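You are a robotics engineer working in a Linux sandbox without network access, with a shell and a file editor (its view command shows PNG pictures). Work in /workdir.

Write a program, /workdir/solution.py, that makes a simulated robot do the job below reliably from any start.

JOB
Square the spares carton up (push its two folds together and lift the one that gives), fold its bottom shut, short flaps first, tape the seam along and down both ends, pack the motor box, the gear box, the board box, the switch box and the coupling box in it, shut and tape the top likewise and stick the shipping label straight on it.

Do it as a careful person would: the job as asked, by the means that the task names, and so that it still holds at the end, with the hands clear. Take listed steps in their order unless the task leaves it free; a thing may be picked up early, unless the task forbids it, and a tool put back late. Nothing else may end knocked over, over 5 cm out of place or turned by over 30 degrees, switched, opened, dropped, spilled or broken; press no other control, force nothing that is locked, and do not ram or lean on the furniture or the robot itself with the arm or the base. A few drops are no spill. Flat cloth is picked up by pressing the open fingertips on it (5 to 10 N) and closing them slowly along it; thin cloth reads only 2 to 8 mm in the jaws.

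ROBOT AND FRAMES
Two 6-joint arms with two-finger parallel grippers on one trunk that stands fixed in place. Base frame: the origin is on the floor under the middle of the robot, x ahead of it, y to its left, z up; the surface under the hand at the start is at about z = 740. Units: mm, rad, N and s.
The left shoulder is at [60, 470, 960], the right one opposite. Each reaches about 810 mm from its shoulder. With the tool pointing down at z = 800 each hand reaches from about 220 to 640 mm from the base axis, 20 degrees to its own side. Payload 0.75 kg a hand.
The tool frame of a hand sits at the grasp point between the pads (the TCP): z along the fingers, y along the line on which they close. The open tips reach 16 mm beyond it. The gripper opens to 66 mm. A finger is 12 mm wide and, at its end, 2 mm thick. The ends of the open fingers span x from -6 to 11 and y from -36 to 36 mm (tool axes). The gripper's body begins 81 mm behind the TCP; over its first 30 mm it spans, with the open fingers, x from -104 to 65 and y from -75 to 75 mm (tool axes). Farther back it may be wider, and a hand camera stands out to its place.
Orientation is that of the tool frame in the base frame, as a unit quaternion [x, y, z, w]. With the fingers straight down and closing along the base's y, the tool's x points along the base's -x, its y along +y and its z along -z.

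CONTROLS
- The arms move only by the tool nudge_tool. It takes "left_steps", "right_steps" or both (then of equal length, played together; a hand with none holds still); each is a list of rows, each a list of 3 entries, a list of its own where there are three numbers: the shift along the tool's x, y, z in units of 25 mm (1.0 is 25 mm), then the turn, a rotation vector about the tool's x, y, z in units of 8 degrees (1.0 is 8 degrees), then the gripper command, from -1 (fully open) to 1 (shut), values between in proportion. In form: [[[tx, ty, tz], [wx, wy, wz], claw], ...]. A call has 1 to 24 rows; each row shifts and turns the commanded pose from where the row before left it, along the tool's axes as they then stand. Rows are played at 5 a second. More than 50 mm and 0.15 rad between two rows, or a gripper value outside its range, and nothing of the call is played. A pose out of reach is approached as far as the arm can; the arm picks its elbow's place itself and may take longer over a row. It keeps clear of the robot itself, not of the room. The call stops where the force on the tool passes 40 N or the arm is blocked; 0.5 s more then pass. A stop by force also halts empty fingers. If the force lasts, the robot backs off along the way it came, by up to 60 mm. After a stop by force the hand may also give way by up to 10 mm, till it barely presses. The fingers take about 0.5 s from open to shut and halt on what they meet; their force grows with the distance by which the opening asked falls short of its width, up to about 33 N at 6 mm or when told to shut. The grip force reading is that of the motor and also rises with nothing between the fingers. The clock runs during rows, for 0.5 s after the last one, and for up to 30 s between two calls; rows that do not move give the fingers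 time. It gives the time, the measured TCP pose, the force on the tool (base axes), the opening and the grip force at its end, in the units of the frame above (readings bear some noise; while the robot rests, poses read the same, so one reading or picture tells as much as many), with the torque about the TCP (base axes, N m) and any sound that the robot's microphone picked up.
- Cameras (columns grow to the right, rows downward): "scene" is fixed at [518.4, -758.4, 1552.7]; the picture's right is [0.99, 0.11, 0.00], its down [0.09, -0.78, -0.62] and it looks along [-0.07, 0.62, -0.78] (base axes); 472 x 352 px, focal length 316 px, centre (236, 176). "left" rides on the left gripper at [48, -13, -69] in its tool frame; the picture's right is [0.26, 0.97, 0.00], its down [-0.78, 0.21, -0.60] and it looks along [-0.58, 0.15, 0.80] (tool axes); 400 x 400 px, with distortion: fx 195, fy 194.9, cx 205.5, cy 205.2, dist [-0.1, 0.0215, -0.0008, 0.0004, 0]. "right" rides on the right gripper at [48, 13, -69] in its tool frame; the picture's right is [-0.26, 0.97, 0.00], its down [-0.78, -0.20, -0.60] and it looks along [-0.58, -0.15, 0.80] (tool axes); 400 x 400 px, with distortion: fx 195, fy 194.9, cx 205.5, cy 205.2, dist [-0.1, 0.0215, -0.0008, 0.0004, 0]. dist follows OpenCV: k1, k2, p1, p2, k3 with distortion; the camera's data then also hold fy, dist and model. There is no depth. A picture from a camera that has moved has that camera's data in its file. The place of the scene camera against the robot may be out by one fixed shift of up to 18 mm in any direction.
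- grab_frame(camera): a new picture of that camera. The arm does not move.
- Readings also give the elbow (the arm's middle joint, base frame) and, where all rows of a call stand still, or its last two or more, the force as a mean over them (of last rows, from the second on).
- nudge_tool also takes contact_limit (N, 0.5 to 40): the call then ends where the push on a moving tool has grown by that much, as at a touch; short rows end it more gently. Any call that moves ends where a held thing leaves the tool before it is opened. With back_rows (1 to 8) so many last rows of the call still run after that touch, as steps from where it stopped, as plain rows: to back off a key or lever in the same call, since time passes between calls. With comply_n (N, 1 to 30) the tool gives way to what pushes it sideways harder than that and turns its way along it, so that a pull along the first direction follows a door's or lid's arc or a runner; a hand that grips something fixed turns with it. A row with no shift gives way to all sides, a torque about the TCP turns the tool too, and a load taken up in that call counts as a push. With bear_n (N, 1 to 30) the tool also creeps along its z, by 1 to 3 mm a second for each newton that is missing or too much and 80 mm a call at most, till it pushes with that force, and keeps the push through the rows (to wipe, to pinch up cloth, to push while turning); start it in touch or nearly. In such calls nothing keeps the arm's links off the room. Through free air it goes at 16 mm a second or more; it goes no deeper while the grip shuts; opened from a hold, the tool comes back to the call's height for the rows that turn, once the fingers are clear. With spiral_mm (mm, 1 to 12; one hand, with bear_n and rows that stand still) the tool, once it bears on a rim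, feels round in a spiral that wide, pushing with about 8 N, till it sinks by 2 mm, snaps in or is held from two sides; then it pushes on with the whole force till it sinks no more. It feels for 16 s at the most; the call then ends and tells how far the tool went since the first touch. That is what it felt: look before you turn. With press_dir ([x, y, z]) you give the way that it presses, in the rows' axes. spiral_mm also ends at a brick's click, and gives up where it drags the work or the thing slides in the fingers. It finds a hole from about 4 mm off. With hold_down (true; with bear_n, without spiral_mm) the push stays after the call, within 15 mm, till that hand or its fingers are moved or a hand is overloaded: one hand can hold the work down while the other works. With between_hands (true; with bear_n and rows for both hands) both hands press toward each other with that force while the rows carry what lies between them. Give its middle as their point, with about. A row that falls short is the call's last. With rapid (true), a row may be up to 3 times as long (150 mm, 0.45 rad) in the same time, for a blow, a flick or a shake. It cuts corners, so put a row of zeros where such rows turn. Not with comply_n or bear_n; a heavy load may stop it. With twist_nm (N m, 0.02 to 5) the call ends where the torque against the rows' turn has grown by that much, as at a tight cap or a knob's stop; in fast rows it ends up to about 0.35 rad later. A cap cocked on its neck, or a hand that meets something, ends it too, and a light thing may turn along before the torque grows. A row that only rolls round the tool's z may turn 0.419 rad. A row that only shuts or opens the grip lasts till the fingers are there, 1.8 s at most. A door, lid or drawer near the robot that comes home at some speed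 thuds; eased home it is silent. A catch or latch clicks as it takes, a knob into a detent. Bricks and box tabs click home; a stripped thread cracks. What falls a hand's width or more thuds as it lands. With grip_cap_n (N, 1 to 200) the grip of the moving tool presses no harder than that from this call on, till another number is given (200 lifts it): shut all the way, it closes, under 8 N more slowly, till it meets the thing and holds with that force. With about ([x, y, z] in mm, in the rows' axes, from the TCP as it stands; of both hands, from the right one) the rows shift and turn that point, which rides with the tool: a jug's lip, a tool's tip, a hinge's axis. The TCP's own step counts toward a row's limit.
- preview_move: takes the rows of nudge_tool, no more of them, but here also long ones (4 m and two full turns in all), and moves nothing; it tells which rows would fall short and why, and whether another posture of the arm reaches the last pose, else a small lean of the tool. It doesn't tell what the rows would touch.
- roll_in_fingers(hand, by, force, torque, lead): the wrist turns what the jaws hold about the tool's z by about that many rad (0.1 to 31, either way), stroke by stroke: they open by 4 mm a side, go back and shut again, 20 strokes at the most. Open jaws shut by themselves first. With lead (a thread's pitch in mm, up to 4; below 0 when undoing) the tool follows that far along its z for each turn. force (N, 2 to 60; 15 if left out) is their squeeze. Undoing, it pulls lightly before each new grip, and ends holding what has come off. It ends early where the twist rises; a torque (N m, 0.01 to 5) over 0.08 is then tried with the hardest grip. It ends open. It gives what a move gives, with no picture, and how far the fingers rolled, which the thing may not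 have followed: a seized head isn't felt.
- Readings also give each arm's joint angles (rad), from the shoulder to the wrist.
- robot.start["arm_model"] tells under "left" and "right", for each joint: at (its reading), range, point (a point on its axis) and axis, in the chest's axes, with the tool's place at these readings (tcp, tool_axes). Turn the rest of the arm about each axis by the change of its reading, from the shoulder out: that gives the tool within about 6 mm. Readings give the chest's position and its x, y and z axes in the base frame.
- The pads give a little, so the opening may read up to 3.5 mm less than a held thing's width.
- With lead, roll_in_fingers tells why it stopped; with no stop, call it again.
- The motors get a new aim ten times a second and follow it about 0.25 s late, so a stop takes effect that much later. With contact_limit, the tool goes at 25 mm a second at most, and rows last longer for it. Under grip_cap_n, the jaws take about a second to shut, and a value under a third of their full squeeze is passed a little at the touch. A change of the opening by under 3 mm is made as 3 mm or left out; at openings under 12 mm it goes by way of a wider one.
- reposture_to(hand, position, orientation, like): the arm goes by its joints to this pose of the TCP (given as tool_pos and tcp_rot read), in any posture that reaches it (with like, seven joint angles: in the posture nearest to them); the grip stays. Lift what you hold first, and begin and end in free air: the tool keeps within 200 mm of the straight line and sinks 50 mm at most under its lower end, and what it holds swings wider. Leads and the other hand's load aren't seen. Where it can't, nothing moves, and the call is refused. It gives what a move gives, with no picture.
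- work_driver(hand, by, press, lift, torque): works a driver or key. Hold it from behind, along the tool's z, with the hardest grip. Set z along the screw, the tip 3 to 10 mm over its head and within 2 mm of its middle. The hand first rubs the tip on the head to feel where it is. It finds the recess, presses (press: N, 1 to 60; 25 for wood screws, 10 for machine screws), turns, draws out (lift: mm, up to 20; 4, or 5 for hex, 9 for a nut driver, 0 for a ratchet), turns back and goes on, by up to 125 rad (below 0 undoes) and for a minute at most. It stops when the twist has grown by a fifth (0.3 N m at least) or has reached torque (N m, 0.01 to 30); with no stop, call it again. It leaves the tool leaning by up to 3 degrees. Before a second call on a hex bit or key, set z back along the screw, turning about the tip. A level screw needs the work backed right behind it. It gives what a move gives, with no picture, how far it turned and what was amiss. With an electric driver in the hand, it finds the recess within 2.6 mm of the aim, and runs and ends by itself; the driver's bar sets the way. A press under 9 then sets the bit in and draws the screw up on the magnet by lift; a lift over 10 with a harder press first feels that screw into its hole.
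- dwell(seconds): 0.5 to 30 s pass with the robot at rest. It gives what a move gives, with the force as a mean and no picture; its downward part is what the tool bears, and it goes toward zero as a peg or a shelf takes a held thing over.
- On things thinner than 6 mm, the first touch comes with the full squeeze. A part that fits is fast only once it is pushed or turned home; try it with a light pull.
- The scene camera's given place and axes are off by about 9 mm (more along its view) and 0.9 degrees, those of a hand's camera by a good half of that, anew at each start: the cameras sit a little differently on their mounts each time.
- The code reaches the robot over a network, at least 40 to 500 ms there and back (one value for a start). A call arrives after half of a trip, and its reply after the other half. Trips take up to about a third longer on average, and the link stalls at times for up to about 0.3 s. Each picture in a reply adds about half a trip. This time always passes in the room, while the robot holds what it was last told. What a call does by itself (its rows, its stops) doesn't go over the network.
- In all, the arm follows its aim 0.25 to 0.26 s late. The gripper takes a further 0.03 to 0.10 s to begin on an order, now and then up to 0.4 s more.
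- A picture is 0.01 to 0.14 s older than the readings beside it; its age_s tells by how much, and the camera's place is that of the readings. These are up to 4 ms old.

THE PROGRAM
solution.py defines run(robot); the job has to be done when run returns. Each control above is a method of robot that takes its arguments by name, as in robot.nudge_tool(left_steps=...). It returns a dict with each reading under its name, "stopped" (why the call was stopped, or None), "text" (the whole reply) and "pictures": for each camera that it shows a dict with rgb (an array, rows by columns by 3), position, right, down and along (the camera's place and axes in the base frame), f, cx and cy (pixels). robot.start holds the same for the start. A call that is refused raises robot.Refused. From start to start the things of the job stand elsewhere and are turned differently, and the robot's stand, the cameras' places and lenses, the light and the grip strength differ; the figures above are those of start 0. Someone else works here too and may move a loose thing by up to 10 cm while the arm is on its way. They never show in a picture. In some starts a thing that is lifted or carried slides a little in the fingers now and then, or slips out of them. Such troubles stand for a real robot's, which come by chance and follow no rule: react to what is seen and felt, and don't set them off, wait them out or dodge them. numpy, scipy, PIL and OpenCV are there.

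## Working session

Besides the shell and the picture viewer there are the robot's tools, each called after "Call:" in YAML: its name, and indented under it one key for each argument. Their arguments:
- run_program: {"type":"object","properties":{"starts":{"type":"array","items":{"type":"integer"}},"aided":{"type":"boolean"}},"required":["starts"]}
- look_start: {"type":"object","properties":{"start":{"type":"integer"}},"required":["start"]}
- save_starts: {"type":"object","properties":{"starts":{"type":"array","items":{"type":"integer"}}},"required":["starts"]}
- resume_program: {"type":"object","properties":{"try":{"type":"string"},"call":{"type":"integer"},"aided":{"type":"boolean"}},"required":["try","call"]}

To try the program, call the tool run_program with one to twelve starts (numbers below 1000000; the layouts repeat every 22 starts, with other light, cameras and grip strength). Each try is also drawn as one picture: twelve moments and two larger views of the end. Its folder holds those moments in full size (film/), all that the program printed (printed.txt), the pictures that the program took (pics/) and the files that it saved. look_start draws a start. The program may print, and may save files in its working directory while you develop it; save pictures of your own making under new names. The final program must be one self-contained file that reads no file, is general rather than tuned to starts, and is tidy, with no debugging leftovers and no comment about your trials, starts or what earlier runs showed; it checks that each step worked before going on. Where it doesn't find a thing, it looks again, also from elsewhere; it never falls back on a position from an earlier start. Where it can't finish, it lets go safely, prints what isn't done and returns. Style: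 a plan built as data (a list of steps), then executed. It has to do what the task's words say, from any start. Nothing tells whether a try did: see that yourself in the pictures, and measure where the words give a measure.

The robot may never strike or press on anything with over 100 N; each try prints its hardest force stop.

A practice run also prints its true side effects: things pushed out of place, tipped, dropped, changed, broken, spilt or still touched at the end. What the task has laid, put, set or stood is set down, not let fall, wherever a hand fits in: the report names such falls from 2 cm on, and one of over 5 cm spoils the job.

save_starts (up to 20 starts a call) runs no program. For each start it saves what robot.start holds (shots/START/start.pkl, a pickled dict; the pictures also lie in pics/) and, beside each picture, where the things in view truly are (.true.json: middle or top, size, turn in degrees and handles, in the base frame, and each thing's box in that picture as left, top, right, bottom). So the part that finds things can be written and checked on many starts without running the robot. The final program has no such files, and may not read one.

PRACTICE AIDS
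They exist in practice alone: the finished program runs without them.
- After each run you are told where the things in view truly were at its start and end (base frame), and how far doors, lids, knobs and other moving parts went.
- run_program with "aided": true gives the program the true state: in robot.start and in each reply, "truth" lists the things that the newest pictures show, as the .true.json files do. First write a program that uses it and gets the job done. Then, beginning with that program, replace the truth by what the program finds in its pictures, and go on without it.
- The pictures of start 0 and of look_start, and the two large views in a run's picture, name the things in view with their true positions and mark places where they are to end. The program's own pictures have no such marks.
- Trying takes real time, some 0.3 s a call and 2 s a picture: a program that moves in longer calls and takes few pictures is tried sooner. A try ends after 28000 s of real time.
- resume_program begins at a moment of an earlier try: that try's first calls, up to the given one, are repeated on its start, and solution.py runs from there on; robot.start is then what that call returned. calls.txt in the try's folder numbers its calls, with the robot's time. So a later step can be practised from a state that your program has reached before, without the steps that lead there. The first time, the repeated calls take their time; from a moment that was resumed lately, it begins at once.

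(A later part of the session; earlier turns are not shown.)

```bash
cd /workdir; cat src/f_arms.py src/g_bench.py src/h_prepare.py
```

```text
# ------------------------------------------------------------------ motion

ROWS, ROW_SHIFT, ROW_TURN = 24, 49.5, 0.149
STIFFNESS = vec(76, 160, 220, 45, 42, 12)
GRAVITY = vec(0, 0, -9.81)
STRAIGHT_WRIST = 0.25
TRAVEL_ROOM = 22.0
TABLE_TOP = block(vec(700, -200, TABLE - 50), np.eye(3), (1000, 2200, 100))
NOTHING = np.zeros((0, 4))


def joint_path(hand, route):
    """Postures along a route of postures, at most one row apart."""
    path = [route[0]]
    for a, b in zip(route, route[1:]):
        position, axes = forward(hand, np.linspace(a, b, 13))
        shift = np.linalg.norm(np.diff(position, axis=0), axis=1).max()
        twist = np.linalg.norm(np.diff(axes, axis=0), axis=(1, 2)).max() / np.sqrt(2)
        count = int(np.ceil(max(12 * shift / 46, 12 * twist / 0.14, np.abs(b - a).max() / 0.2)))
        path += list(np.linspace(a, b, count + 1)[1:])


def routes(start, goal, random):
    """Routes between two postures: the straight one, ever higher ones, then ones that swerve."""
    lift = vec(0, -1, 0, 0, 0, 0)
    for a, b in sorted(itertools.product((0, 0.12, 0.25, 0.45), repeat=2), key=sum):
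        yield [start, start + lift * a, goal + lift * b, goal]
    for width in np.linspace(0.3, 1.5, 250):
        a, b, c = random.uniform(0, 0.4, 3)
        via = (start + goal) / 2 + lift * c + random.normal(size=6) * width * vec(3, 2, 3, 5, 4, 5) / 10
        via = np.clip(via, LOWEST + vec(1, 1, 4, 1, 1, 1) / 7, HIGHEST - vec(1, 1, 4, 1, 1, 1) / 7)
        yield [start, start + lift * a, via, goal + lift * b, goal]


class Arm:
    """One arm's aim, what it holds, and the commands that get it there despite sag and friction."""

    def __init__(self, hand, aim):
        self.hand, self.aim, self.gap = hand, aim, OPEN
        self.sense, self.bias = np.zeros(6), np.zeros(6)
        self.command, self.command_known = forward(hand, aim), False
        self.force = np.zeros(3)
        self.hold(NOTHING)

    def hold(self, balls, mass=0.0, middle=np.zeros(3), contact=vec(0, 0, TIP)):
        """Say what the hand holds, and with which point it pushes; all in the tool frame."""
        self.held, self.mass, self.middle, self.contact = balls, mass, middle, contact

    @property
    def pose(self):
        return forward(self.hand, self.aim)

    @property
    def waypoint(self):
        return self.pose + (self.gap, self.force)

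    @property
    def flipped(self):
        return self.aim[4] < 0

    def balls(self, postures, gap):
        return arm_balls(self.hand, postures, np.vstack([self.held, hand_balls(self.hand, gap)]))

    def order(self, q, offset):
        """Take q as the aim; gives the joint angles to command for it."""
        self.sense = np.clip(self.sense + (q - self.aim) / 0.004, -1, 1)
        self.aim = q
        position, axes, elbow, wrist, _ = links(self.hand, q)
        own = joint_torques(self.hand, q, [
            (0.3 * SHOULDER[self.hand] + 0.7 * elbow, 0.8 * GRAVITY, 2),
            ((elbow + wrist) / 2, 0.75 * GRAVITY, 3), (wrist + axes[:, 2] * 75, 0.85 * GRAVITY, 6)])
        load = joint_torques(self.hand, q, [(position + axes @ self.middle, self.mass * GRAVITY, 6),
                                            (position + axes @ self.contact, -self.force, 6)])
        sag = own * vec(0, 0.0023, 0.002, 0, 0, 0) + load / STIFFNESS
        friction = vec(0.0047, 0.004 + 0.0014 * abs(own[1]), 0.011, 0.004, 0.0025, 0.006)
        command = q - offset - sag - self.bias + friction * self.sense
        command[2] = max(command[2], CRANK + 0.2)
        return command

    def row(self, q, gap, force, offset):
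        """The row of nudge_tool that leads toward a posture, an opening and a push."""
        self.force = force
        shift, axes = compose(invert(self.command), forward(self.hand, self.order(q, offset)))
        shift, twist = (np.round(step * limit / max(limit, norm(step)), 6)
                        for step, limit in ((shift, ROW_SHIFT), (spin_of(axes), ROW_TURN)))
        self.command, self.gap = compose(self.command, (shift, spin(twist))), gap
        return [(shift / 25).tolist(), (twist / np.radians(8)).tolist(), float(1 - 2 * gap / OPEN)]


class Rig:
    """The robot in true coordinates.

    A waypoint is (position, axes, opening of the fingers), and may have a force to push with.
    """

    def __init__(self, robot):
        self.robot, self.reading = robot, robot.start
        self.calibration = Calibration(robot.start)
        self.arms = {hand: Arm(hand, joints(robot.start, hand)) for hand in HANDS}
        self.things = {'table': [TABLE_TOP], 'platform': [PLATFORM]}
        self.random = np.random.default_rng(1)

    def posture(self, hand):
        return joints(self.reading, hand) + self.calibration.offset[hand]

    def pose(self, hand):
        return forward(hand, self.posture(hand))

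    def gap(self, hand):
        return self.reading[f'{hand}_finger_gap']

    def lag(self, hand):
        """How far the tool is from where it should be."""
        return self.pose(hand)[0] - self.arms[hand].pose[0]

    def look(self, camera):
        self.reading = {**self.reading, **self.robot.grab_frame(camera=camera)}
        return self.calibration.place(View(self.reading, camera))

    def call(self, control, hands, **arguments):
        """Use a control that moves; after a stop, the arms carry on from where they are."""
        try:
            self.reading = getattr(self.robot, control)(**arguments)
            trouble = self.reading['stopped']
            if not trouble and 'out of reach' in self.reading['text']:
                trouble = 'a pose was out of reach'
        except self.robot.Refused as refusal:
            trouble = f'refused: {refusal}'
        if trouble:
            for hand in hands:
                arm = self.arms[hand]
                arm.aim, arm.force = self.posture(hand), np.zeros(3)
                arm.sense, arm.bias = np.zeros(6), np.zeros(6)
                arm.command, arm.command_known = forward(hand, joints(self.reading, hand)), False
            raise (Slipped if 'left the tool' in trouble else Failed)(trouble)

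    def play(self, stages, **options):
        """Run each hand through its list of (posture, opening, force), one row for each."""
        for first in range(0, min(map(len, stages.values())), ROWS):
            rows = {f'{hand}_steps': [self.arms[hand].row(*state, self.calibration.offset[hand])
                                      for state in stage[first:first + ROWS]]
                    for hand, stage in stages.items()}
            self.call('nudge_tool', stages, **rows, **options)

    def reposture(self, hand, q):
        arm = self.arms[hand]
        command = arm.order(q, self.calibration.offset[hand])
        arm.command, arm.command_known = forward(hand, command), True
        self.call('reposture_to', [hand], hand=hand, position=arm.command[0].tolist(),
                  orientation=Rotation.from_matrix(arm.command[1]).as_quat().tolist(),
                  like=np.insert(command * MIRROR[hand], 2, 0).tolist())

    def together(self, paths, stride=36.0, swing=0.12, **options):
        """Straight moves through each hand's waypoints, at most stride mm and swing rad a row."""
        paths = {hand: [self.arms[hand].waypoint] + list(points) for hand, points in paths.items()}
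        counts = np.max([[max(step_count(a, b, stride, swing),
                              int(2.4 * norm(force_of(b) - force_of(a)) / stride))
                          for a, b in zip(points, points[1:])] for points in paths.values()], axis=0)
        stages = {hand: [] for hand in paths}
        for hand, points in paths.items():
            flipped = self.arms[hand].flipped
            if follow(hand, points, flipped, self.calibration.offset[hand])[1] < -6:
                raise Failed(f'the {hand} arm cannot follow its way')
            for a, b, count in zip(points, points[1:], counts):
                gaps = np.linspace(a[2] if min(a[2], b[2]) >= 12 else b[2], b[2], count + 1)
                forces = np.linspace(force_of(a), force_of(b), count + 1)
                postures = [inverse(hand, pose, flipped)[0] for pose in blend(a, b, count)]
                stages[hand] += zip(postures, gaps[1:], forces[1:])
        self.play(stages, **options)

    def move(self, hand, points, stride=36.0, swing=0.12, **options):
        self.together({hand: points}, stride, swing, **options)

    def shift(self, hand, shift, stride=36.0):
        self.move(hand, [shifted(self.arms[hand].waypoint[:3], shift)], stride)

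    def grip(self, hand, gap, **options):
        arm = self.arms[hand]
        self.play({hand: [(arm.aim, gap, arm.force)] * 2}, **options)

    def settle(self, hand):
        """In free air, take out what is left of the arm's error."""
        arm = self.arms[hand]
        aim, arm.aim = arm.aim, self.posture(hand)
        arm.bias = arm.bias + arm.aim - aim
        self.play({hand: [(aim, arm.gap, arm.force)] * 2})

    def room(self, hand, postures, gap, touched=(), without=()):
        """The arm's clearance in each posture; fingers and load may be touching some things."""
        arm, other = self.arms[hand], self.arms[OTHER[hand]]
        balls = arm.balls(postures, gap)
        room = np.full(balls.shape[:-1], 200.0)
        if 'arm' not in without:
            room = room_to_balls(balls, other.balls(other.aim, other.gap))
        tool = np.s_[..., :-len(FOREARM_BALLS) - len(UPPER_ARM_BALLS)]
        room[tool] = np.minimum(room, room_to_balls(balls, np.array([[*SHOULDER[hand], 110]])))[tool]
        for first, names in ((0, set(self.things) - set(touched)),
                             (len(arm.held) + FINGER_BALLS, set(self.things) & set(touched))):
            blocks = [part for name in names - set(without) for part in self.things[name]]
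            if blocks:
                room[..., first:] = np.minimum(room[..., first:],
                                               room_to_blocks(balls[..., first:, :], blocks))
        return room.min(-1)

    def path_through(self, hand, points, flips):
        """Postures through the waypoints with the handier of the wrist's two ways, and the slack."""
        aim, offset = self.arms[hand].aim, self.calibration.offset[hand]
        return max((follow(hand, points, flipped, offset) for flipped in flips),
                   key=lambda way: min(way[1], 20) - np.abs(way[0][0] - aim).sum() / 2)

    def ease(self, hand, points, touched=(), without=('arm',), flips=(False, True)):
        """The margin, in mm, by which an arm can follow waypoints clear of everything."""
        path, slack = self.path_through(hand, points, flips)
        if slack < 0:
            return slack
        gap = max(point[2] for point in points)
        return min(slack, self.room(hand, path, gap, touched, without).min())

    def route(self, hand, goal, gap):
        start = self.arms[hand].aim
        ends = np.array([start, goal])
        room_at_ends = self.room(hand, ends, gap)
        for route in routes(start, goal, self.random):
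            path = joint_path(hand, route)
            away = np.abs(path[:, None] - ends).max(2)
            need = np.minimum(TRAVEL_ROOM, (room_at_ends - 2 + 40 * away).min(1))
            if (self.room(hand, path, gap) >= need).all() and (path > LOWEST).all():
                return path
        raise Failed(f'no free way for the {hand} arm')

    def travel(self, hand, goal, gap):
        """Go to a posture by a free way; rows cannot straighten the wrist, so repostures do that."""
        arm = self.arms[hand]
        path, stage = self.route(hand, goal, gap), []
        arm.bias, arm.force = np.zeros(6), np.zeros(3)
        if not arm.command_known:
            self.reposture(hand, arm.aim)
        bent = np.abs(path[:, 4]) > STRAIGHT_WRIST
        bent[[0, -1]] = True
        for i in np.flatnonzero(bent)[1:]:
            if bent[i - 1] and path[i - 1, 4] * path[i, 4] > 0:
                stage.append((path[i], gap, arm.force))
            else:
                self.play({hand: stage})
                self.reposture(hand, path[i])
                stage = []
        self.play({hand: stage + [(goal, gap, arm.force)]})

    def enter(self, hand, points, flips=(False, True)):
        """Go to the first of the waypoints, in a posture from which the others can be followed."""
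        path, slack = self.path_through(hand, points, flips)
        if slack < -5:
            raise Failed(f'out of the {hand} arm\'s reach')
        self.travel(hand, path[0], points[0][2])


# --------------------------------------------------------------- the bench

UNSEEN = [block(vec(600, -200, TABLE + 40), np.eye(3), (800, 2200, 80)),
          block(vec(880, -400, TABLE + 140), np.eye(3), (400, 900, 280))]


def looking(hand, eye, target, roll=0.0):
    """Waypoint with the hand's camera at eye and the target seen clear of the fingers."""
    axes = axes_zx(target - eye, SHOULDER[hand] - eye - UP * 300) @ turn(2, roll)
    axes = axes @ turn(1, 0.44) @ turn(0, -CAMERA[hand][1] / 83)
    return eye - axes @ CAMERA[hand], axes, OPEN


def shade(balls, eye, points):
    """The share of the points that the balls hide from an eye."""
    rays, offsets = points - eye, balls[:, :3] - eye
    along = offsets @ (rays / np.linalg.norm(rays, axis=1, keepdims=True)).T
    return ((offsets ** 2).sum(1)[:, None] - along ** 2 < (balls[:, 3:] + 12) ** 2).any(0).mean()


def nearer_hand(point):
    return min(HANDS, key=lambda hand: norm(point[:2] - SHOULDER[hand][:2]))


class Bench(Rig):
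    """The robot together with what it has seen of the things on the table."""

    def __init__(self, robot):
        super().__init__(robot)
        self.things['unseen'] = UNSEEN
        self.carton = self.gun = self.gun_home = self.label = self.site = None
        self.depth = self.clear = None
        self.packed = []

    def put_carton(self, carton):
        self.carton, self.things['carton'] = carton, list(carton.blocks())

    def put_gun(self, place):
        self.gun, self.things['gun'] = place, gun_blocks(gun_lying(*place))

    def put_label(self, place):
        self.label, self.things['feeder'] = place, [feeder_block(*place), label_block(*place)]

    def loose(self, without=()):
        """The blocks of what stands on the table."""
        return [part for name, blocks in self.things.items() for part in blocks
                if name not in ('table', 'platform', 'unseen', *without)]

    def rest(self, hand):
        """Move an arm aside, to where it hides little of the carton from the scene camera."""
        arm, side = self.arms[hand], np.sign(SHOULDER[hand][1])
        points = (corners(self.things['carton']).reshape(-1, 3) if self.carton
                  else np.insert(GRID[30:90:10, 120:240:10].reshape(-1, 2), 2, TABLE, axis=1))
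        postures = [vec(side * waist, -0.45, 1.9, 0, 1.2, 0) for waist in (-0.1, 0.25, 0.6, 0.95)]
        eye = self.calibration.scene[0]
        goal = min(postures, key=lambda q: shade(arm.balls(q, OPEN), eye, points) + side * q[0] / 30)
        if np.abs(goal - arm.aim).max() > 0.15:
            self.travel(hand, goal, OPEN)

    def make_way(self, hand, points):
        """Send the other arm aside if it is near where this one is to go."""
        path = self.path_through(hand, points, (False, True))[0]
        if self.room(hand, path, OPEN, without=self.things).min() < 70:
            self.rest(OTHER[hand])

    def peek(self, target, height=300.0, hand=None, toward=None):
        """A hand camera's view of a point from above."""
        hand = hand or nearer_hand(target)
        toward = unit((SHOULDER[hand] - target) * (1, 1, 0)) if toward is None else toward
        for back, higher in itertools.product(range(80, 600, 60), (0, 60)):
            point = looking(hand, target + UP * (height + higher) + toward * back, target)
            if self.ease(hand, [point], flips=(False,)) > 15:
                self.make_way(hand, [point])
                self.enter(hand, [point], (False,))
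                return self.look(hand)
        raise Failed('no place to look from')

    def sight_of(self, view, name, colour):
        """The evidence for a thing in a view, with all other known things hidden."""
        others = self.loose([name] + self.packed)
        if others:
            view.hide_pieces(list(corners(others)), 2)
        return Sight.of(view, colour)

    def see_carton(self, make, guess, spread, free_hands=HANDS):
        """Find the carton as make(values); where the view is poor, look again and from elsewhere."""
        guess, spread, views = vec(*guess), vec(*spread), []
        for attempt in range(3):
            if attempt == 1:
                for hand in free_hands:
                    self.rest(hand)
            if attempt == 2:
                views = [self.peek(make(guess).centre, 260, hand) for hand in free_hands[-1:]]
            sights = [self.sight_of(view, 'carton', 'brown')
                      for view in views + [self.look('scene')]]
            wider = spread * np.where(np.arange(len(spread)) < 3, 1 + attempt, 1)
            match = locate(lambda v: corners(make(v).blocks()), guess, wider, sights)
            doubt = np.diag(np.linalg.inv(match.information + np.diag(wider ** -2))) ** 0.5
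            if match.good(0.7, 45) and doubt[:3].max() < 1.2:
                self.put_carton(make(match.values))
                return match.values
        raise Failed('the carton does not show where or as it should be')

    def see_box(self, name, views, reach):
        """Look for a box in the views, within reach of where it was; True if it is found."""
        allowed = (self.depth > 0) & ~cells_near(self.loose([name]), 3)
        if self.gun is not None:
            allowed &= ~cells_near(gun_blocks(gun_lying(*self.gun)), 30)
        if name in self.things:
            allowed &= cells_near(self.things[name], reach)
        found = find_box(name, views, allowed, any_way_up=reach > 200)
        if found is not None:
            self.things[name] = [found]
        return found is not None


# ------------------------------------------------------ steps: preparation

def varied_postures(bench, hand, target, count):
    """Postures that all show the target to the hand's camera, yet differ in every joint."""
    toward, choices = bearing(SHOULDER[hand] - target), []
    for _ in range(600):
        yaw, dip, distance, roll = bench.random.uniform((-75, 35, 290, -2.2), (75, 80, 480, 2.2))
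        point = looking(hand, target + heading(toward + yaw, -dip) * distance, target, roll)
        path, slack = bench.path_through(hand, [point], [bench.random.random() < 0.4])
        if slack > 30 and bench.room(hand, path, OPEN).min() > 35:
            choices.append(path[0])
    chosen = [bench.arms[hand].aim]
    for _ in range(count):
        def merit(q):
            differences = np.abs(np.array(chosen) - q) * vec(2, 1, 1, 1, 1.5, 0.8)
            novelty = np.linalg.norm(differences[1:], axis=1).min(initial=1.8)
            return novelty - 0.5 * np.abs(q - chosen[-1]).max()
        chosen.append(max(choices, key=merit))
    return chosen[1:]


def calibrate(bench):
    """Learn the errors of the joints and cameras from several views of the flat carton."""
    for hand in HANDS:
        bench.rest(hand)
    try:
        flat = find_flat_carton([bench.look('scene')])
    except Failed:
        flat = find_flat_carton([bench.peek(vec(450, -330, TABLE), 350), bench.look('scene')])
        bench.rest('right')
    bench.put_carton(Carton.lying(*flat, FLAT_OPENING))
    views = []
    for hand in HANDS:
        for q in varied_postures(bench, hand, bench.carton.centre, 5):
            bench.travel(hand, q, OPEN)
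            views.append(bench.look(hand))
        bench.rest(hand)
    views.append(bench.look('scene'))
    if norm((find_flat_carton(views[-1:]) - flat) * (1, 1, 3)) > 8:
        raise Failed('the carton was moved meanwhile')
    calibration = copy.copy(bench.calibration)
    flat = calibration.solve(views, flat)
    for hand, arm in bench.arms.items():
        arm.aim = arm.aim + calibration.offset[hand] - bench.calibration.offset[hand]
    bench.calibration = calibration
    bench.put_carton(Carton.lying(*flat, FLAT_OPENING))


def survey(bench):
    """Find the table's edges, the tape gun, the label and the boxes."""
    y, views = bench.carton.centre[1], [bench.look('scene')]
    targets = {'right': [(450, y - 560), (520, y - 250)], 'left': [(560, y + 250), (480, 170)]}
    for spread in (0, 90):
        for hand, places in targets.items():
            for place in places:
                target = vec(*(place + bench.random.uniform(-spread, spread, 2)), TABLE)
                views.append(bench.peek(target, hand=hand))
            bench.rest(hand)
        missing = take_stock(bench, views)
        if not missing:
            del bench.things['unseen']
            return
    raise Failed('not found: ' + ', '.join(missing))


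def take_stock(bench, views):
    """Enter what the views show into the bench; gives the names of what they do not show."""
    for name in ('gun', 'feeder', *BOXES):
        bench.things.pop(name, None)
    bare = top_view(views, 'table', 0)
    bench.depth, bench.things['leaflet'] = table_depth(bare), find_leaflet(views, bare)
    gun = find_gun(views, bench.depth > 0)
    if gun is not None:
        bench.put_gun(gun)
    label = find_label(views, (bench.depth > 10) & ~cells_near(bench.loose(), 0))
    if label is not None:
        bench.put_label(label)
    for name in BOXES:
        bench.see_box(name, views, 0)
    bench.clear = (bench.depth > 0) & ((smooth(bare, 30) > 0.5) | cells_near(bench.loose(), 45))
    return [name for name in ('gun', 'feeder', *BOXES) if name not in bench.things]
```

```bash
cd /workdir; cat src/i_boxes.py src/j_erect.py
```

```text
# ------------------------------------------------------------ steps: boxes

UPRIGHT = (False,)


def size_of(box):
    return 2 * np.linalg.norm(box[1:], axis=1)


def frame_of(box):
    return box[0], box[1:].T * 2 / size_of(box)


def box_grips(size):
    """Tool poses in a box's frame, with the width they grip, the most upright first."""
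    for lean, side, sign in itertools.product((0, 12, -12, 24, -24, 34, -34, 44, -44), (1, 0),
                                              (1, -1)):
        if size[side] < 58:
            jaws = np.eye(3)[side] * sign
            axes = axes_zy(cross(UP, jaws) * sin(lean) - UP * cos(lean), jaws)
            height = max(size[2] - 20, 5.5 + TIP * cos(lean) + 6 * abs(sin(lean)))
            yield (UP * (height - size[2] / 2), axes), size[side]


def onto(box, grip, gap, rise):
    """Waypoints from above a box down to a grip on it."""
    position, axes = compose(frame_of(box), grip)
    return [(position + UP * rise, axes, gap), (position, axes, gap)]


@dataclass
class Carry:
    """How a box is to be gripped, and where it is to be set down from how high."""
    grip: tuple
    width: float
    place: np.ndarray
    rise: float


def plan_carry(bench, hand, name, places, rise=60.0, leeway=6.0):
    """The most upright grip with which the box can go to the first of the places, or None."""
    box, without = bench.things[name][0], ('arm', name)
    grips = [(grip, width) for grip, width in box_grips(size_of(box))
             if bench.ease(hand, onto(box, grip, OPEN, 70), ['table'], without, UPRIGHT) > 3]
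    for place, (grip, width) in itertools.product(places, grips):
        way = onto(place, grip, width + 12, rise)
        if bench.ease(hand, way, ['table'], without, UPRIGHT) > leeway:
            return Carry(grip, width, place, rise)
    return None


def search_box(bench, name):
    """Look for a box that is not where it was, from ever more places."""
    last, views = bench.things[name][0][0], []
    for offset in (0, -170, 170, -400, 400, -650):
        target = vec(np.clip(last[0], 380, 560), np.clip(last[1] + offset, -950, 350), TABLE)
        views += [bench.peek(target), bench.look('scene')]
        if bench.see_box(name, views, 130) or bench.see_box(name, views, 900):
            return
    raise Failed(f'the {name} is not to be seen')


def take_box(bench, hand, name, carry):
    """Look at the box from just above, grip it and lift it."""
    arm, box = bench.arms[hand], bench.things[name][0]
    way = onto(box, carry.grip, OPEN, 70)
    bench.make_way(hand, way)
    bench.enter(hand, way, UPRIGHT)
    if not bench.see_box(name, [bench.look(hand)], 60):
        search_box(bench, name)
        raise Failed(f'the {name} was not where it had been')
    seen = bench.things[name][0]
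    seen[1:3] *= np.sign(seen[1] @ box[1])
    if np.abs(corners(seen) - corners(box)).max() > 22:
        raise Failed(f'the {name} has been moved')
    above, down = onto(seen, carry.grip, OPEN, 30)
    bench.move(hand, [above], 20)
    bench.settle(hand)
    bench.move(hand, [down], 8)
    if norm(bench.lag(hand)) > 8:
        raise Failed(f'the fingers did not get round the {name}')
    bench.grip(hand, SHUT)
    if abs(bench.gap(hand) + 1 - carry.width) > 4.5:
        raise Failed(f'the fingers did not close on the {name}')
    size = size_of(seen)
    middle, axes = invert(carry.grip)
    ends = np.linspace(-1, 1, 3)[:, None] * axes[:, 0] * (size[0] - size[1]) / 2
    arm.hold(np.insert(middle + ends, 3, np.hypot(*size[1:]) / 2 + 2, axis=1))
    bench.shift(hand, UP * 75, 15)


def set_box_down(bench, hand, name, carry):
    arm = bench.arms[hand]
    above, down = onto(carry.place, carry.grip, SHUT, carry.rise)
    bench.things[name] = []
    try:
        bench.make_way(hand, [above, down])
        bench.enter(hand, [above, down], UPRIGHT)
        bench.settle(hand)
        bench.move(hand, [shifted(down, UP * 18)], 16)
        if abs(bench.gap(hand) + 1 - carry.width) > 5:
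            raise Slipped(f'the {name} is gone from the fingers')
    finally:
        bench.things[name] = [box_block(size_of(carry.place), *bench.pose(hand)[0][:2], 0)]
    bench.move(hand, [shifted(down, UP * -2.5)], 5)
    bench.grip(hand, min(OPEN, carry.width + 14))
    arm.hold(NOTHING)
    bench.things[name] = [carry.place]
    bench.shift(hand, UP * 30, 10)
    bench.shift(hand, UP * (carry.rise - 28), 25)


def carry_box(bench, hand, name, carry):
    take_box(bench, hand, name, carry)
    try:
        set_box_down(bench, hand, name, carry)
    except Slipped:
        back_off(bench)
        search_box(bench, name)
        raise


def free_spots(bench, name, room):
    """Bare cells, 15 mm apart, where a box has room."""
    free = (bench.depth > 55) & (smooth(bench.clear.astype(np.float32), 60) > 0.9)
    free &= ~cells_near(bench.loose([name]), room) & ~cells_near(bench.things['gun'], 88)
    return GRID[::3, ::3][free[::3, ::3]]


def parking_places(bench, name):
    """Places beyond the tape gun, nearest to the right arm first."""
    size, shoulder = size_of(bench.things[name][0]), SHOULDER['right'][:2]
    spots = [spot for spot in free_spots(bench, name, 62) if spot[1] < bench.gun[1]]
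    spots.sort(key=lambda spot: norm(spot - shoulder))
    return [box_block(size, *spot, bearing(spot - shoulder) + more)
            for spot in spots[:40] for more in (0, 180)]


def relay_places(bench, name):
    """Places between the arms, from which the right hand can take the box on."""
    size = size_of(bench.things[name][0])
    spots = sorted(free_spots(bench, name, 68), key=lambda spot: norm(spot - (300, 0)))
    return [box_block(size, *spot, bearing(spot - SHOULDER['right'][:2]) + more)
            for spot in spots[:30] for more in (0, 180)]


def parked(bench, name):
    return bench.things[name][0][0][1] < bench.gun[1] - 40


def park_box(bench):
    """Move one more box beyond the tape gun, by way of the left hand if need be."""
    names = sorted((name for name in BOXES if not parked(bench, name)),
                   key=lambda name: norm(bench.things[name][0][0] - SHOULDER['right']))
    for hand, name in itertools.chain(*(itertools.product([hand], names) for hand in HANDS[::-1])):
        places = (parking_places if hand == 'right' else relay_places)(bench, name)
        carry = plan_carry(bench, hand, name, places)
        if carry:
            carry_box(bench, hand, name, carry)
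            if hand == 'left':
                bench.rest(hand)
                carry = plan_carry(bench, 'right', name, parking_places(bench, name))
                if not carry:
                    raise Failed(f'the right hand cannot take the {name} on')
                carry_box(bench, 'right', name, carry)
            return
    if names:
        raise Failed('out of reach: ' + ', '.join(names))


# ------------------------------------------------ steps: squaring the carton

def lying_place(carton):
    return vec(*carton.wall('front')[0][:2], carton.yaw)


def see_lying(bench, free_hands=HANDS, doubt=(8, 8, 3, 8)):
    """Find the lying carton anew; gives by how much it is off where it was thought to be."""
    before = lying_place(bench.carton)
    bench.see_carton(lambda v: Carton.lying(*v[:3], max(v[3], FLAT_OPENING)),
                     (*before, bench.carton.opening), doubt, free_hands)
    return norm((lying_place(bench.carton) - before) * (1, 1, 4))


def squaring_ways(carton):
    """Each hand's waypoints to close in on the two folds, squeeze them and raise the right one."""
    left, yaw = carton.axes[:, 0], carton.yaw
    origin = vec(*lying_place(carton)[:2], TABLE)

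    def stop(clear, above, force, dip=50):
        axes = axes_zy(heading(yaw + 180, dip), left)
        point = origin + left * (LENGTH / 2 + BOARD + clear) + UP * above
        return point - axes[:, 2] * TIP, axes, SHUT, -left * force - UP * min(force, 3)

    def lift(opening, clear, above, force):
        axes = axes_zy(heading(yaw + 180, 86), left)
        fold = LENGTH / 2 + 3 + WIDTH * cos(opening)
        point = origin - left * (fold + clear) + UP * (max(WIDTH * sin(opening) - 4, 3) + above)
        return point - axes[:, 2] * TIP, axes, SHUT, left * force

    first = carton.opening
    openings = [first] + [a for a in (14, 25, 35, 50, 60, 70, 80, 91) if a > first + 4]
    forces = np.interp(openings, (14, 25, 35, 50, 70), (15, 10, 6, 3.5, 1.3))
    return {'left': [stop(14, 70, 0), stop(14, 12, 0), stop(11, -1, 0), stop(2, -1, 0.5)]
            + [stop(0, -1, force, 50 - a / 20) for a, force in zip(openings, forces)],
            'right': [lift(first, 14, 70, 0), lift(first, 14, 12, 0), lift(first, 12, 0, 0),
                      lift(first, 2, 0, 0)]
            + [lift(a, 0, 0, force) for a, force in zip(openings, forces)]}


def tipping(lying, standing, clearance):
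    """The tube on its way from lying to standing."""
    stages = []
    for centre, axes in [(lying.centre, lying.axes)] + blend((lying.centre, lying.axes),
                                                             (standing.centre, standing.axes), 6):
        tube = Carton(centre, axes)
        tube.centre = centre + UP * (TABLE + clearance - corners(tube.blocks())[..., 2].min())
        stages.append(tube)
    return stages[:-1] + [replace(standing, centre=standing.centre + UP * 12), standing]


def back_flap_grip(carton, gap=SHUT):
    return carton.pinch('back', 0, 78, 52, gap, 73)


def standing_way(bench, lying):
    """The left hand's waypoints to pinch the squared tube's top flap and stand it on the site."""
    obstacles = bench.loose(['carton']) + [PLATFORM]
    standing = Carton.standing(*bench.site)
    for clearance in (25, 55, 90):
        stages = tipping(lying, standing, clearance)
        room = min(room_between(tube.opened(opening).blocks(), obstacles)
                   for tube in stages[1:-1] for opening in (90, 60))
        if room > 15:
            break
    grip = back_flap_grip(lying, OPEN)
    return [drawn_back(grip, 70, OPEN), grip] + [back_flap_grip(tube) for tube in stages], room


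def erecting_ease(bench, carton, floor):
    """The margin by which the lying carton can be squared and stood up; floor cuts it short."""
    blocks = carton.blocks()
    on_table = cell_value(bench.depth, corners(blocks[:4]).reshape(-1, 3)).min() + 10
    ease = min(on_table, room_between(blocks, bench.loose(['carton']) + [PLATFORM]))
    for hand, way in squaring_ways(carton).items():
        if ease > floor:
            ease = min(ease, bench.ease(hand, way, (), ('arm', 'carton', 'table')))
    if ease > floor:
        way, room = standing_way(bench, Carton.lying(*lying_place(carton), 90))
        ease = min(ease, room, bench.ease('left', way, (), ('arm', 'carton')))
    return ease


def sliding_way(carton, goal):
    """The right hand's waypoints to press on the flat carton and slide it to a place."""
    start = lying_place(carton)
    drag = 4 * unit(np.r_[goal[:2] - start[:2], 1e-3])

    def on_top(place, above, force):
        axes = axes_zy(-UP, heading(place[2]))
        point = vec(*place[:2], TABLE + 10 + above) - heading(place[2]) * 85
        return point + UP * TIP, axes, OPEN, force

    down = -UP * 10
    return [on_top(start, 60, 0 * down), on_top(start, 6, 0 * down), on_top(start, 0, down),
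            on_top(start, 0, down + drag), on_top(goal, 0, down + drag), on_top(goal, 0, down),
            on_top(goal, 6, 0 * down), on_top(goal, 60, 0 * down)]


def squaring_place(bench):
    """The nearest place to which the flat carton can slide and where both hands can work on it."""
    start, obstacles = lying_place(bench.carton), bench.loose(['carton'])
    least = min(room_between(bench.carton.blocks(), obstacles), 12) - 3
    places = np.array(list(itertools.product(range(340, 521, 20), range(-300, -99, 20),
                                             range(80, 126, 9))), float)
    places = places[np.argsort(np.linalg.norm((places - start) * (1, 1, 3), axis=1))]
    for margin, place in itertools.product((12, 6), places):
        if (erecting_ease(bench, Carton.lying(*place, FLAT_OPENING), margin) > margin
                and bench.ease('right', sliding_way(bench.carton, place), (),
                               ('arm', 'carton', 'table')) > 3
                and all(room_between(Carton.lying(*between, FLAT_OPENING).blocks(), obstacles)
                        > least for between in np.linspace(start, place, 6)[1:-1])):
            return place
    raise Failed('no place to square the carton')


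def slide_carton(bench):
    """Bring the flat carton within reach of both hands."""
    for _ in range(4):
        see_lying(bench)
        if erecting_ease(bench, bench.carton, 2) > 2:
            return
        goal = squaring_place(bench)
        way = sliding_way(bench.carton, goal)
        bench.make_way('right', way)
        bench.enter('right', way)
        if see_lying(bench, ()) < 15:
            bench.move('right', way[1:4], 12)
            bench.move('right', way[4:], 12, 0.04)
            bench.put_carton(Carton.lying(*goal, FLAT_OPENING))
    raise Failed('the flat carton does not slide to where it can be squared')


def square_carton(bench):
    """Push the two folds together and lift the right one till the walls stand square."""
    slide_carton(bench)
    for hand, way in squaring_ways(bench.carton).items():
        bench.make_way(hand, way)
        bench.enter(hand, way)
    if see_lying(bench, ()) > 25:
        raise Failed('the carton has been moved')
    ways = squaring_ways(bench.carton)
    bench.together({hand: way[1:2] for hand, way in ways.items()}, 15)
    for hand in HANDS:
        bench.settle(hand)
    bench.together({hand: way[2:5] for hand, way in ways.items()}, 4)
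    bench.together({hand: way[5:6] for hand, way in ways.items()}, 4)
    if bench.lag('right') @ bench.carton.axes[:, 0] > 22:
        raise Failed('the fold did not rise')
    bench.together({hand: way[6:] for hand, way in ways.items()}, 8)
    left = bench.carton.axes[:, 0]
    bench.put_carton(Carton.lying(*lying_place(bench.carton), 90))
    bench.shift('left', left * 30 + UP * 30, 12)
    bench.shift('left', left * 30 + UP * 70)
    see_lying(bench, ())
    if abs(bench.carton.opening - 90) > 12:
        raise Failed('the carton is not square')


def pinch_flap(bench, hand, grip):
    bench.move(hand, [grip], 15)
    bench.grip(hand, SHUT)
    if not 1 < bench.gap(hand) < 6.5:
        raise Failed('the fingers did not get the flap')


def stand_carton(bench):
    """Take the squared tube by a flap and stand it on the site, its bottom flaps up."""
    way, left = standing_way(bench, bench.carton)[0], bench.carton.axes[:, 0]
    bench.enter('left', way)
    pinch_flap(bench, 'left', way[1])
    bench.shift('right', UP * 20 - left * 35)
    bench.shift('right', UP * 40 - left * 50)
    bench.rest('right')
    bench.move('left', way[2:-1], 20, 0.08)
    bench.move('left', [pushing(way[-1], -UP * 2)], 6)
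    bench.put_carton(Carton.standing(*bench.site).opened(58))
    if bench.gap('left') < 1:
        raise Slipped('the carton is gone from the fingers')
    bench.move('left', [drawn_back(way[-1], 0, OPEN)] * 2 + [drawn_back(way[-1], 90, OPEN)], 15)
    see_standing(bench)


def erect_carton(bench):
    square_carton(bench)
    stand_carton(bench)
```

```bash
cd /workdir; cat src/k_closing.py src/l_taping.py src/m_flip.py src/y_site.py src/z_plan.py; cat dev/lib.py; cat /tmp/t2.py /tmp/t6.py
```

```text
# -------------------------------------------------- steps: folding the flaps

INSET, STRADDLE_LEAN = 36.0, 47.0


def see_standing(bench, free_hands=HANDS, doubt=(8, 8, 4)):
    """Find the standing carton anew; gives by how much it is off where it was thought to be."""
    before = bench.carton
    skews = not any(before.upper + before.lower)
    bench.see_carton(lambda v: replace(before, centre=vec(*v[:2], before.centre[2]),
                                       axes=yawed(v[2]), opening=v[3] if skews else 90.0),
                     (*before.centre[:2], before.yaw, before.opening), (*doubt, 12), free_hands)
    return np.abs(corners(bench.carton.blocks()) - corners(before.blocks())).max()


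def right_flap_way(carton):
    """The right hand pinches its short flap, squares the tube by it, folds it and holds it down."""
    square = carton.opened(90)
    grip = carton.pinch('right', 0, -20, 17, OPEN)
    way = [drawn_back(grip, 60, OPEN), grip]
    way += [carton.opened(opening).pinch('right', 0, -20, 17)
            for opening in np.linspace(carton.opening, 90, 4)[1:]]
    way += [pushing(square.pinch('right', angle, -20, 17), -UP * force)
            for angle, force in ((0, 7), (10, 9), (22, 9), (35, 9), (50, 8))]
    return way + [square.stroke('right', angle, along, lean, tilt, gap)
                  for angle, along, lean, tilt, gap in (
                      (55, -20, 17, 50, 14), (62, -12, 15, 35, 30), (72, 0, 10, 15, 44),
                      (86, 10, 5, 0, 44), (93, 15, 0, -20, 24), (93, 15, 0, -40, SHUT))]


def left_flaps_way(carton):
    """The left hand's inner fingertip folds its short flap; its outer one then folds the back flap.

    The inner tip keeps the short flap down till the long flap has come over it.
    """
    def straddle(short, roll, share=1.0):
        axes = carton.pinch('back', roll, 0, STRADDLE_LEAN)[1]
        gap = INSET * cos(roll) + 8
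        inner = np.sign(axes[:, 1] @ carton.axes[:, 1])
        point = carton.press('left', short, INSET - WIDTH / 2 - 2, 46, axes, gap, inner * gap / 2)
        return pushing(point, point[3] * share)

    start = straddle(-25, 0)
    way = [shifted(start, carton.axes @ vec(15, 0, 70)), start]
    way += [straddle(short, 0) for short in (0, 15, 30, 45, 60, 75, 92)]
    way += [straddle(92, roll, share) for roll, share in ((15, 1), (30, 1), (43, 0.8), (55, 0.5))]
    return way + [carton.stroke('back', angle, 70, 45, tilt, gap, radius)
                  for angle, tilt, gap, radius in (
                      (50, 48, 26, 54), (58, 35, 36, 56), (68, 15, 42, 58), (80, 0, 42, 60),
                      (90, -8, 30, 62), (90, -12, SHUT, 62))]


def front_flap_way(carton):
    """The right hand's fingertip folds the front flap."""
    axes = carton.pinch('front', -30, 0, -25)[1]
    way = [carton.press('front', angle, -50, 70, axes) for angle in (-20, 0, 15, 30, 45, 60, 75, 90)]
    return [shifted(way[0], UP * 70)] + way


def seam_hold(carton):
    """The left hand's waypoints from holding the back flap to holding both across the seam."""
    def astride(tilt, force):
        return pushing(carton.stroke('back', 90, 70, 50, tilt, 46, 64), -UP * force)
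    return [astride(-12, 10), astride(0, 15)]


def shut_flaps(bench):
    """Fold the upper flaps, the short ones first; the left hand is left holding them shut."""
    see_standing(bench)
    hold = back_flap_grip(bench.carton, OPEN)
    way = [drawn_back(hold, 70, OPEN), hold] + left_flaps_way(bench.carton.opened(90))
    bench.make_way('left', way)
    bench.enter('left', way)
    bench.enter('right', right_flap_way(bench.carton))
    if see_standing(bench, ()) > 20:
        raise Failed('the carton has been moved')
    hold, way = back_flap_grip(bench.carton, OPEN), right_flap_way(bench.carton)
    pinch_flap(bench, 'left', hold)
    bench.move('left', [pushing(back_flap_grip(bench.carton), -UP * 6)], 8)
    pinch_flap(bench, 'right', way[1])
    bench.move('right', way[2:5], 10, 0.06)
    bench.move('right', way[5:], 7, 0.07)
    bench.put_carton(bench.carton.opened(90).folded(right=90))
    bench.move('left', [drawn_back(hold, 0, 44)] * 2 + [drawn_back(hold, 85, 44)], 20)
    see_standing(bench, ())

    way = left_flaps_way(bench.carton)
    bench.move('left', way[:2], 25)
    bench.settle('left')
    bench.move('left', way[2:9], 7)
    bench.move('left', way[9:13], 7, 0.06)
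    bench.move('left', way[13:], 7, 0.07)
    bench.put_carton(bench.carton.folded(left=90, back=90))
    bench.move('right', [drawn_back(bench.arms['right'].pose, 60, SHUT)], 15)
    see_standing(bench, ())

    way = front_flap_way(bench.carton)
    bench.enter('right', way)
    bench.move('right', way[1:2], 20)
    bench.move('right', way[2:], 8)
    bench.put_carton(bench.carton.folded(front=90))
    bench.move('left', seam_hold(bench.carton), 7, 0.06)
    bench.shift('right', UP * 20, 8)
    bench.shift('right', UP * 70)
    see_standing(bench, ())


# ------------------------------------------------------------ steps: taping

GUN_MASS = 0.5
GUN_GRIP = vec(-48, -17, -3), axes_zy(vec(sin(36), 0, -cos(36)), vec(0, 1, 0))
GUN_CARRIED = vec(-48, -17, -3), axes_zy(vec(sin(40), 0, -cos(40)), vec(0, 1, 0))

# The roller's middle along the seam and above it, the gun's slope, the push along and down.
FAR_END = [(-165, 62, 60, 0, 0), (-160, -43, 66, 0, 0), (-144, -53, 70, 0, 0),
           (-136, -53, 70, 6.5, 0), (-136, -8, 68, 6.5, 0), (-133, 3, 66, 6, 3.5),
           (-126, 10, 63, 4, 6), (-115, 12, 61, 1.5, 7.5), (-50, 12, 58, 1, 7.5)]
SEAM = [(30, 12, 50, 1, 7.5), (100, 12, 42, 1, 7.5), (117, 12, 34, 0, 7.5)]
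NEAR_END = [(126, 10, 29, -3, 6), (133, 3, 25, -5.5, 3.5), (136, -8, 24, -6.5, 0),
            (136, -60, 24, -6.5, 0)]
CUT = [(143, -60, 26, 0, 0), (143, 0, 36, 0, 0), (120, 50, 50, 0, 0), (70, 75, 55, 0, 0)]


def gun_way(carton, grip, stations):
    """Waypoints that lead the gun's roller through the stations; grip is the tool on the gun."""
    left, front, _ = carton.axes.T
    way = []
    for along, above, slope, push, down in stations:
        axes = np.column_stack([-left * cos(slope) - UP * sin(slope),
                                UP * cos(slope) - left * sin(slope), front])
        pose = carton.at(along, 0, above) - axes @ ROLLER, axes
        way.append(compose(pose, grip) + (SHUT, left * push - UP * down))
    return way


def hold_gun(arm, grip):
    origin, axes = invert(grip)
    balls = np.column_stack([origin + GUN_BALLS[:, :3] @ axes.T, GUN_BALLS[:, 3]])
    arm.hold(balls, GUN_MASS, origin + axes @ ROLL, origin + axes @ ROLLER)


def edge_hold(carton):
    """The left hand's waypoints to hold the carton down beside the gun's way."""
    toward = heading(carton.yaw + 150, 32)
    axes = axes_zx(toward, cross(toward, UP))
    point = touching(carton.at(84, -68, 0), UP, axes, SHUT)
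    return [shifted(point, UP * 35), pushing(point, -UP * 12)]


# -------------------------------------------- steps: turning the carton over

TURNING_AXIS, TURNING_HEIGHT, SQUEEZE = -78.0, 165.0, 11.0


def turning_ways(carton, site, sense, camera):
    """Each hand's waypoints to squeeze the carton by its short walls and roll it onto the site."""
    start = carton.at(0, 0, TURNING_AXIS)
    end = vec(*site[:2], TABLE - TURNING_AXIS)

    def grips(share, height, clear, force):
        middle = start + (end - start) * share
        middle[2] = middle[2] if height is None else TABLE + height
        left, front, _ = yawed(carton.yaw + (site[2] - carton.yaw) * share).T
        jaws = spin(left * sense * np.radians(12 + 180 * share)) @ front
        dip = 22 * cos(180 * share)
        axes = axes_zy(-left * cos(dip) - cross(left, jaws) * sin(dip), jaws * camera)
        reach = left * (LENGTH / 2 + BOARD + clear)
        pivot = axes_zy(left * cos(40) - UP * sin(40), front * -1)
        return (pushing(touching(middle + reach, left, axes, 60), -left * force),
                pushing(touching(middle - reach, -left, pivot, SHUT), left * force))

    stages = [grips(0, None, 45, 0), grips(0, None, 4, 0), grips(0, None, 0, SQUEEZE)]
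    stages += [grips(share, TURNING_HEIGHT, 0, SQUEEZE) for share in np.linspace(0, 1, 13)]
    stages += [grips(1, None, 0, SQUEEZE), grips(1, None, 4, 0), grips(1, None, 45, 0)]
    return dict(zip(HANDS, map(list, zip(*stages))))


# ------------------------------------------------ steps: choosing the site

def site_jobs(site):
    """The work at a site, the likeliest to fail first: hand, waypoints, whether with the gun."""
    tube, box = Carton.standing(*site), Carton.standing(*site, shut_below=True)
    for carton in (box, tube):
        yield 'right', gun_way(carton, GUN_CARRIED, FAR_END + SEAM + NEAR_END + CUT), True
        yield 'left', seam_hold(carton) + edge_hold(carton), False
        yield 'left', [back_flap_grip(carton)] + left_flaps_way(carton), False
        yield 'right', right_flap_way(carton.opened(58 if carton is tube else 90)), False
        yield 'right', front_flap_way(carton), False


def site_ease(bench, site, floor):
    """The margin by which the carton can be worked on at a site; floor cuts it short."""
    tube, obstacles = Carton.standing(*site), bench.loose(['carton']) + [PLATFORM]
    ease = min(cell_value(bench.depth, corners(tube.blocks()[:4]).reshape(-1, 3)).min() + 10,
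               room_between(tube.blocks(), obstacles) - 15,
               room_between(tube.opened(52).blocks(), obstacles))
    for hand, way, with_gun in site_jobs(site):
        if ease <= floor:
            break
        if with_gun:
            hold_gun(bench.arms[hand], GUN_CARRIED)
        ease = min(ease, bench.ease(hand, way, (), ('arm', 'carton', 'table') + ('gun',) * with_gun))
        bench.arms[hand].hold(NOTHING)
    return ease


def choose_site(bench):
    """Find the place for the standing carton with the most room and reach for all the work."""
    best, site = -150.0, vec(450, -180, 118)
    for scale in np.linspace(1, 0.1, 400):
        other = site + bench.random.normal(size=3) * scale * (40, 40, 10)
        ease = site_ease(bench, other, best)
        if ease > best:
            best, site = ease, other
    if best < -5:
        raise Failed('no room to stand the carton')
    bench.site = site


# ---------------------------------------------------------------- the plan

def back_off(bench):
    """Let go of everything and take both hands out of the way."""
    for hand, arm in bench.arms.items():
        try:
            if len(arm.held) and bench.gap(hand) > 5:
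                continue
            arm.hold(NOTHING)
            if bench.room(hand, arm.aim, OPEN) < 25:
                here = bench.pose(hand)
                bench.move(hand, [drawn_back(here, 0, max(arm.gap, 30))] * 2
                           + [shifted(drawn_back(here, 70, max(arm.gap, 30)), UP * 30)], 15)
            bench.rest(hand)
        except Failed as trouble:
            print(f'the {hand} hand could not back off: {trouble}')


@dataclass
class Step:
    purpose: str
    action: callable
    arguments: tuple = ()
    tries: int = 3


PLAN = [
    Step('calibrate the arms and cameras', calibrate),
    Step('find the things on the table', survey),
    *[Step('clear the boxes off the work place', park_box)] * len(BOXES),
    Step('choose a site for the carton', choose_site, tries=1),
    Step('square the carton and stand it up', erect_carton),
    Step('fold the bottom shut', shut_flaps, tries=1),
]


def perform(bench, step):
    for _ in range(step.tries):
        try:
            step.action(bench, *step.arguments)
            return True
        except Failed as trouble:
            print(f'trouble in "{step.purpose}": {trouble}')
            back_off(bench)
    return False


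def run(robot):
    bench = Bench(robot)
    for index, step in enumerate(PLAN):
        if not perform(bench, step):
            print('not done:', '; '.join(dict.fromkeys(left.purpose for left in PLAN[index:])))
            return
    print('done')
"loads src/*.py into one namespace for offline tests"
import glob,sys,json,os,pickle,time
sys.path[:0]=['/workdir/tools']
for _f in sorted(glob.glob('/workdir/src/*.py')): exec(compile(open(_f).read(),_f,'exec'),globals())
from PIL import Image
from mont import mont
np.set_printoptions(precision=1,suppress=True,linewidth=200)
def loadpic(path):
    path=path.replace('.png','').replace('.json','');d=json.load(open(path+'.json'));d['rgb']=np.array(Image.open(path+'.png').convert('RGB'));return d
def oldview(path,cam):
    p=loadpic(path);return View({**p['read'],'pictures':{cam:p}},cam)
def save(ims,cols,name='a'): Image.fromarray(mont([np.clip(i if i.ndim==3 else np.dstack([i]*3),0,255).astype(np.uint8) for i in ims],cols)).save(f'/workdir/v/{name}.png')
def show(view,pieces=(),s=1,col=(255,0,255),im=None):
    if im is None:
        im=view.rgb*(1-.35*(view.hidden>0))[...,None];im=cv2.resize(np.clip(im,0,255).astype(np.uint8),None,fx=s,fy=s,interpolation=cv2.INTER_CUBIC)
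    for p in pieces: cv2.polylines(im,[cv2.convexHull(np.rint(((view.project(p)+.5)*s-.5)*16).astype(np.int32))],True,col,1,cv2.LINE_AA,4)
    return im
def chart(b,extra=(),s=2):
    "top view of a bench: robot at the bottom"
    im=np.dstack([b.clear*60,(b.depth>0)*70+b.clear*60,b.clear*90]).astype(np.uint8);im=cv2.resize(im,None,fx=s,fy=s,interpolation=cv2.INTER_NEAREST)
    px=lambda c:((c[:,:2]-GRID[0,0])/CELL*s)[:,::-1].astype(np.int32)
    for B,col in((b.loose(),(255,255,0)),(list(extra),(255,0,255))):
        for c in (corners(B) if B else []): cv2.polylines(im,[cv2.convexHull(px(c))],True,col,1)
    for h in HANDS: cv2.circle(im,tuple(map(int,px(SHOULDER[h][None])[0])),int(585/CELL*s),(255,255,255),1)
    return im[::-1,::-1][:,40*s:]
import sys;sys.path.insert(0,'/workdir/dev')
from lib import *
from truth import layout
ALL=pickle.load(open('/tmp/all.pkl','rb'))
class R: pass
def bench(st):
    r=R();r.start=pickle.load(open(f'/workdir/shots/{st}/start.pkl','rb'));b=Bench(r);b.__dict__.update(copy.deepcopy(ALL[st]));b.things.pop('unseen',None)
    for n in BOXES: b.things.pop(n,None)
    c=layout(st)['spares carton'];b.put_carton(Carton.lying(*c['centre'][:2],c['yaw']+180,2));return b
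def detail(b,site):
    out=[]
    for hand,way,g in site_jobs(site):
        if g: hold_gun(b.arms[hand],GUN_CARRIED)
        path,slack=b.path_through(hand,way,(False,True));out.append('%s%s %.0f/%.0f'%(hand[0],'F' if path[0,4]<0 else '',slack,b.room(hand,path,44,(),('arm','carton','table')+('gun',)*g).min()));b.arms[hand].hold(NOTHING)
    return ' | '.join(out)
if __name__=='__main__':
  for st in ALL:
    b=bench(st);t=time.time()
    try: choose_site(b)
    except Failed as e: print(st,e,detail(b,vec(460,-170,120)));continue
    print(st,b.site,'%.0f'%site_ease(b,b.site,-999),'%.1fs'%(time.time()-t),detail(b,b.site));t=time.time()
    e=erecting_ease(b,b.carton,-999)
    try: p=squaring_place(b) if e<3 else None
    except Failed as x: p=x
    print('    flat',lying_place(b.carton),'ease %.0f'%e,p,'%.1fs'%(time.time()-t))
exec(open('/tmp/t3.py').read().split("site=")[0])
np.set_printoptions(precision=0)
b=bench(12);b.site=vec(413,-219,113);print(b.label,b.gun,[cell_value(b.depth,[(x,-200)])[0] for x in(250,300)])
def parts(c):
    B=c.blocks();o=[cell_value(b.depth, corners(B[:4]).reshape(-1, 3)).min()+10,room_between(B,b.loose(['carton'])+[PLATFORM])]
    for h,w in squaring_ways(c).items(): o.append(b.ease(h,w,(),('arm','carton','table')))
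    w,room=standing_way(b,Carton.lying(*lying_place(c),90));o+=[room,b.path_through('left',w,(0,1))[1],b.ease('left',w,(),('arm','carton'))];return vec(*o)
R_=[]
for p in itertools.product(range(340,461,20),range(-300,-179,20),range(80,126,9)):
    o=parts(Carton.lying(*p,2));R_.append((o.min(),p,o))
R_.sort(key=lambda r:-r[0])
for r in R_[:8]: print(r[1],r[2],b.ease('right',sliding_way(b.carton,vec(*r[1])),(),('arm','carton','table')),[round(room_between(Carton.lying(*m,2).blocks(),b.loose(['carton']))) for m in np.linspace(lying_place(b.carton),r[1],6)])
```

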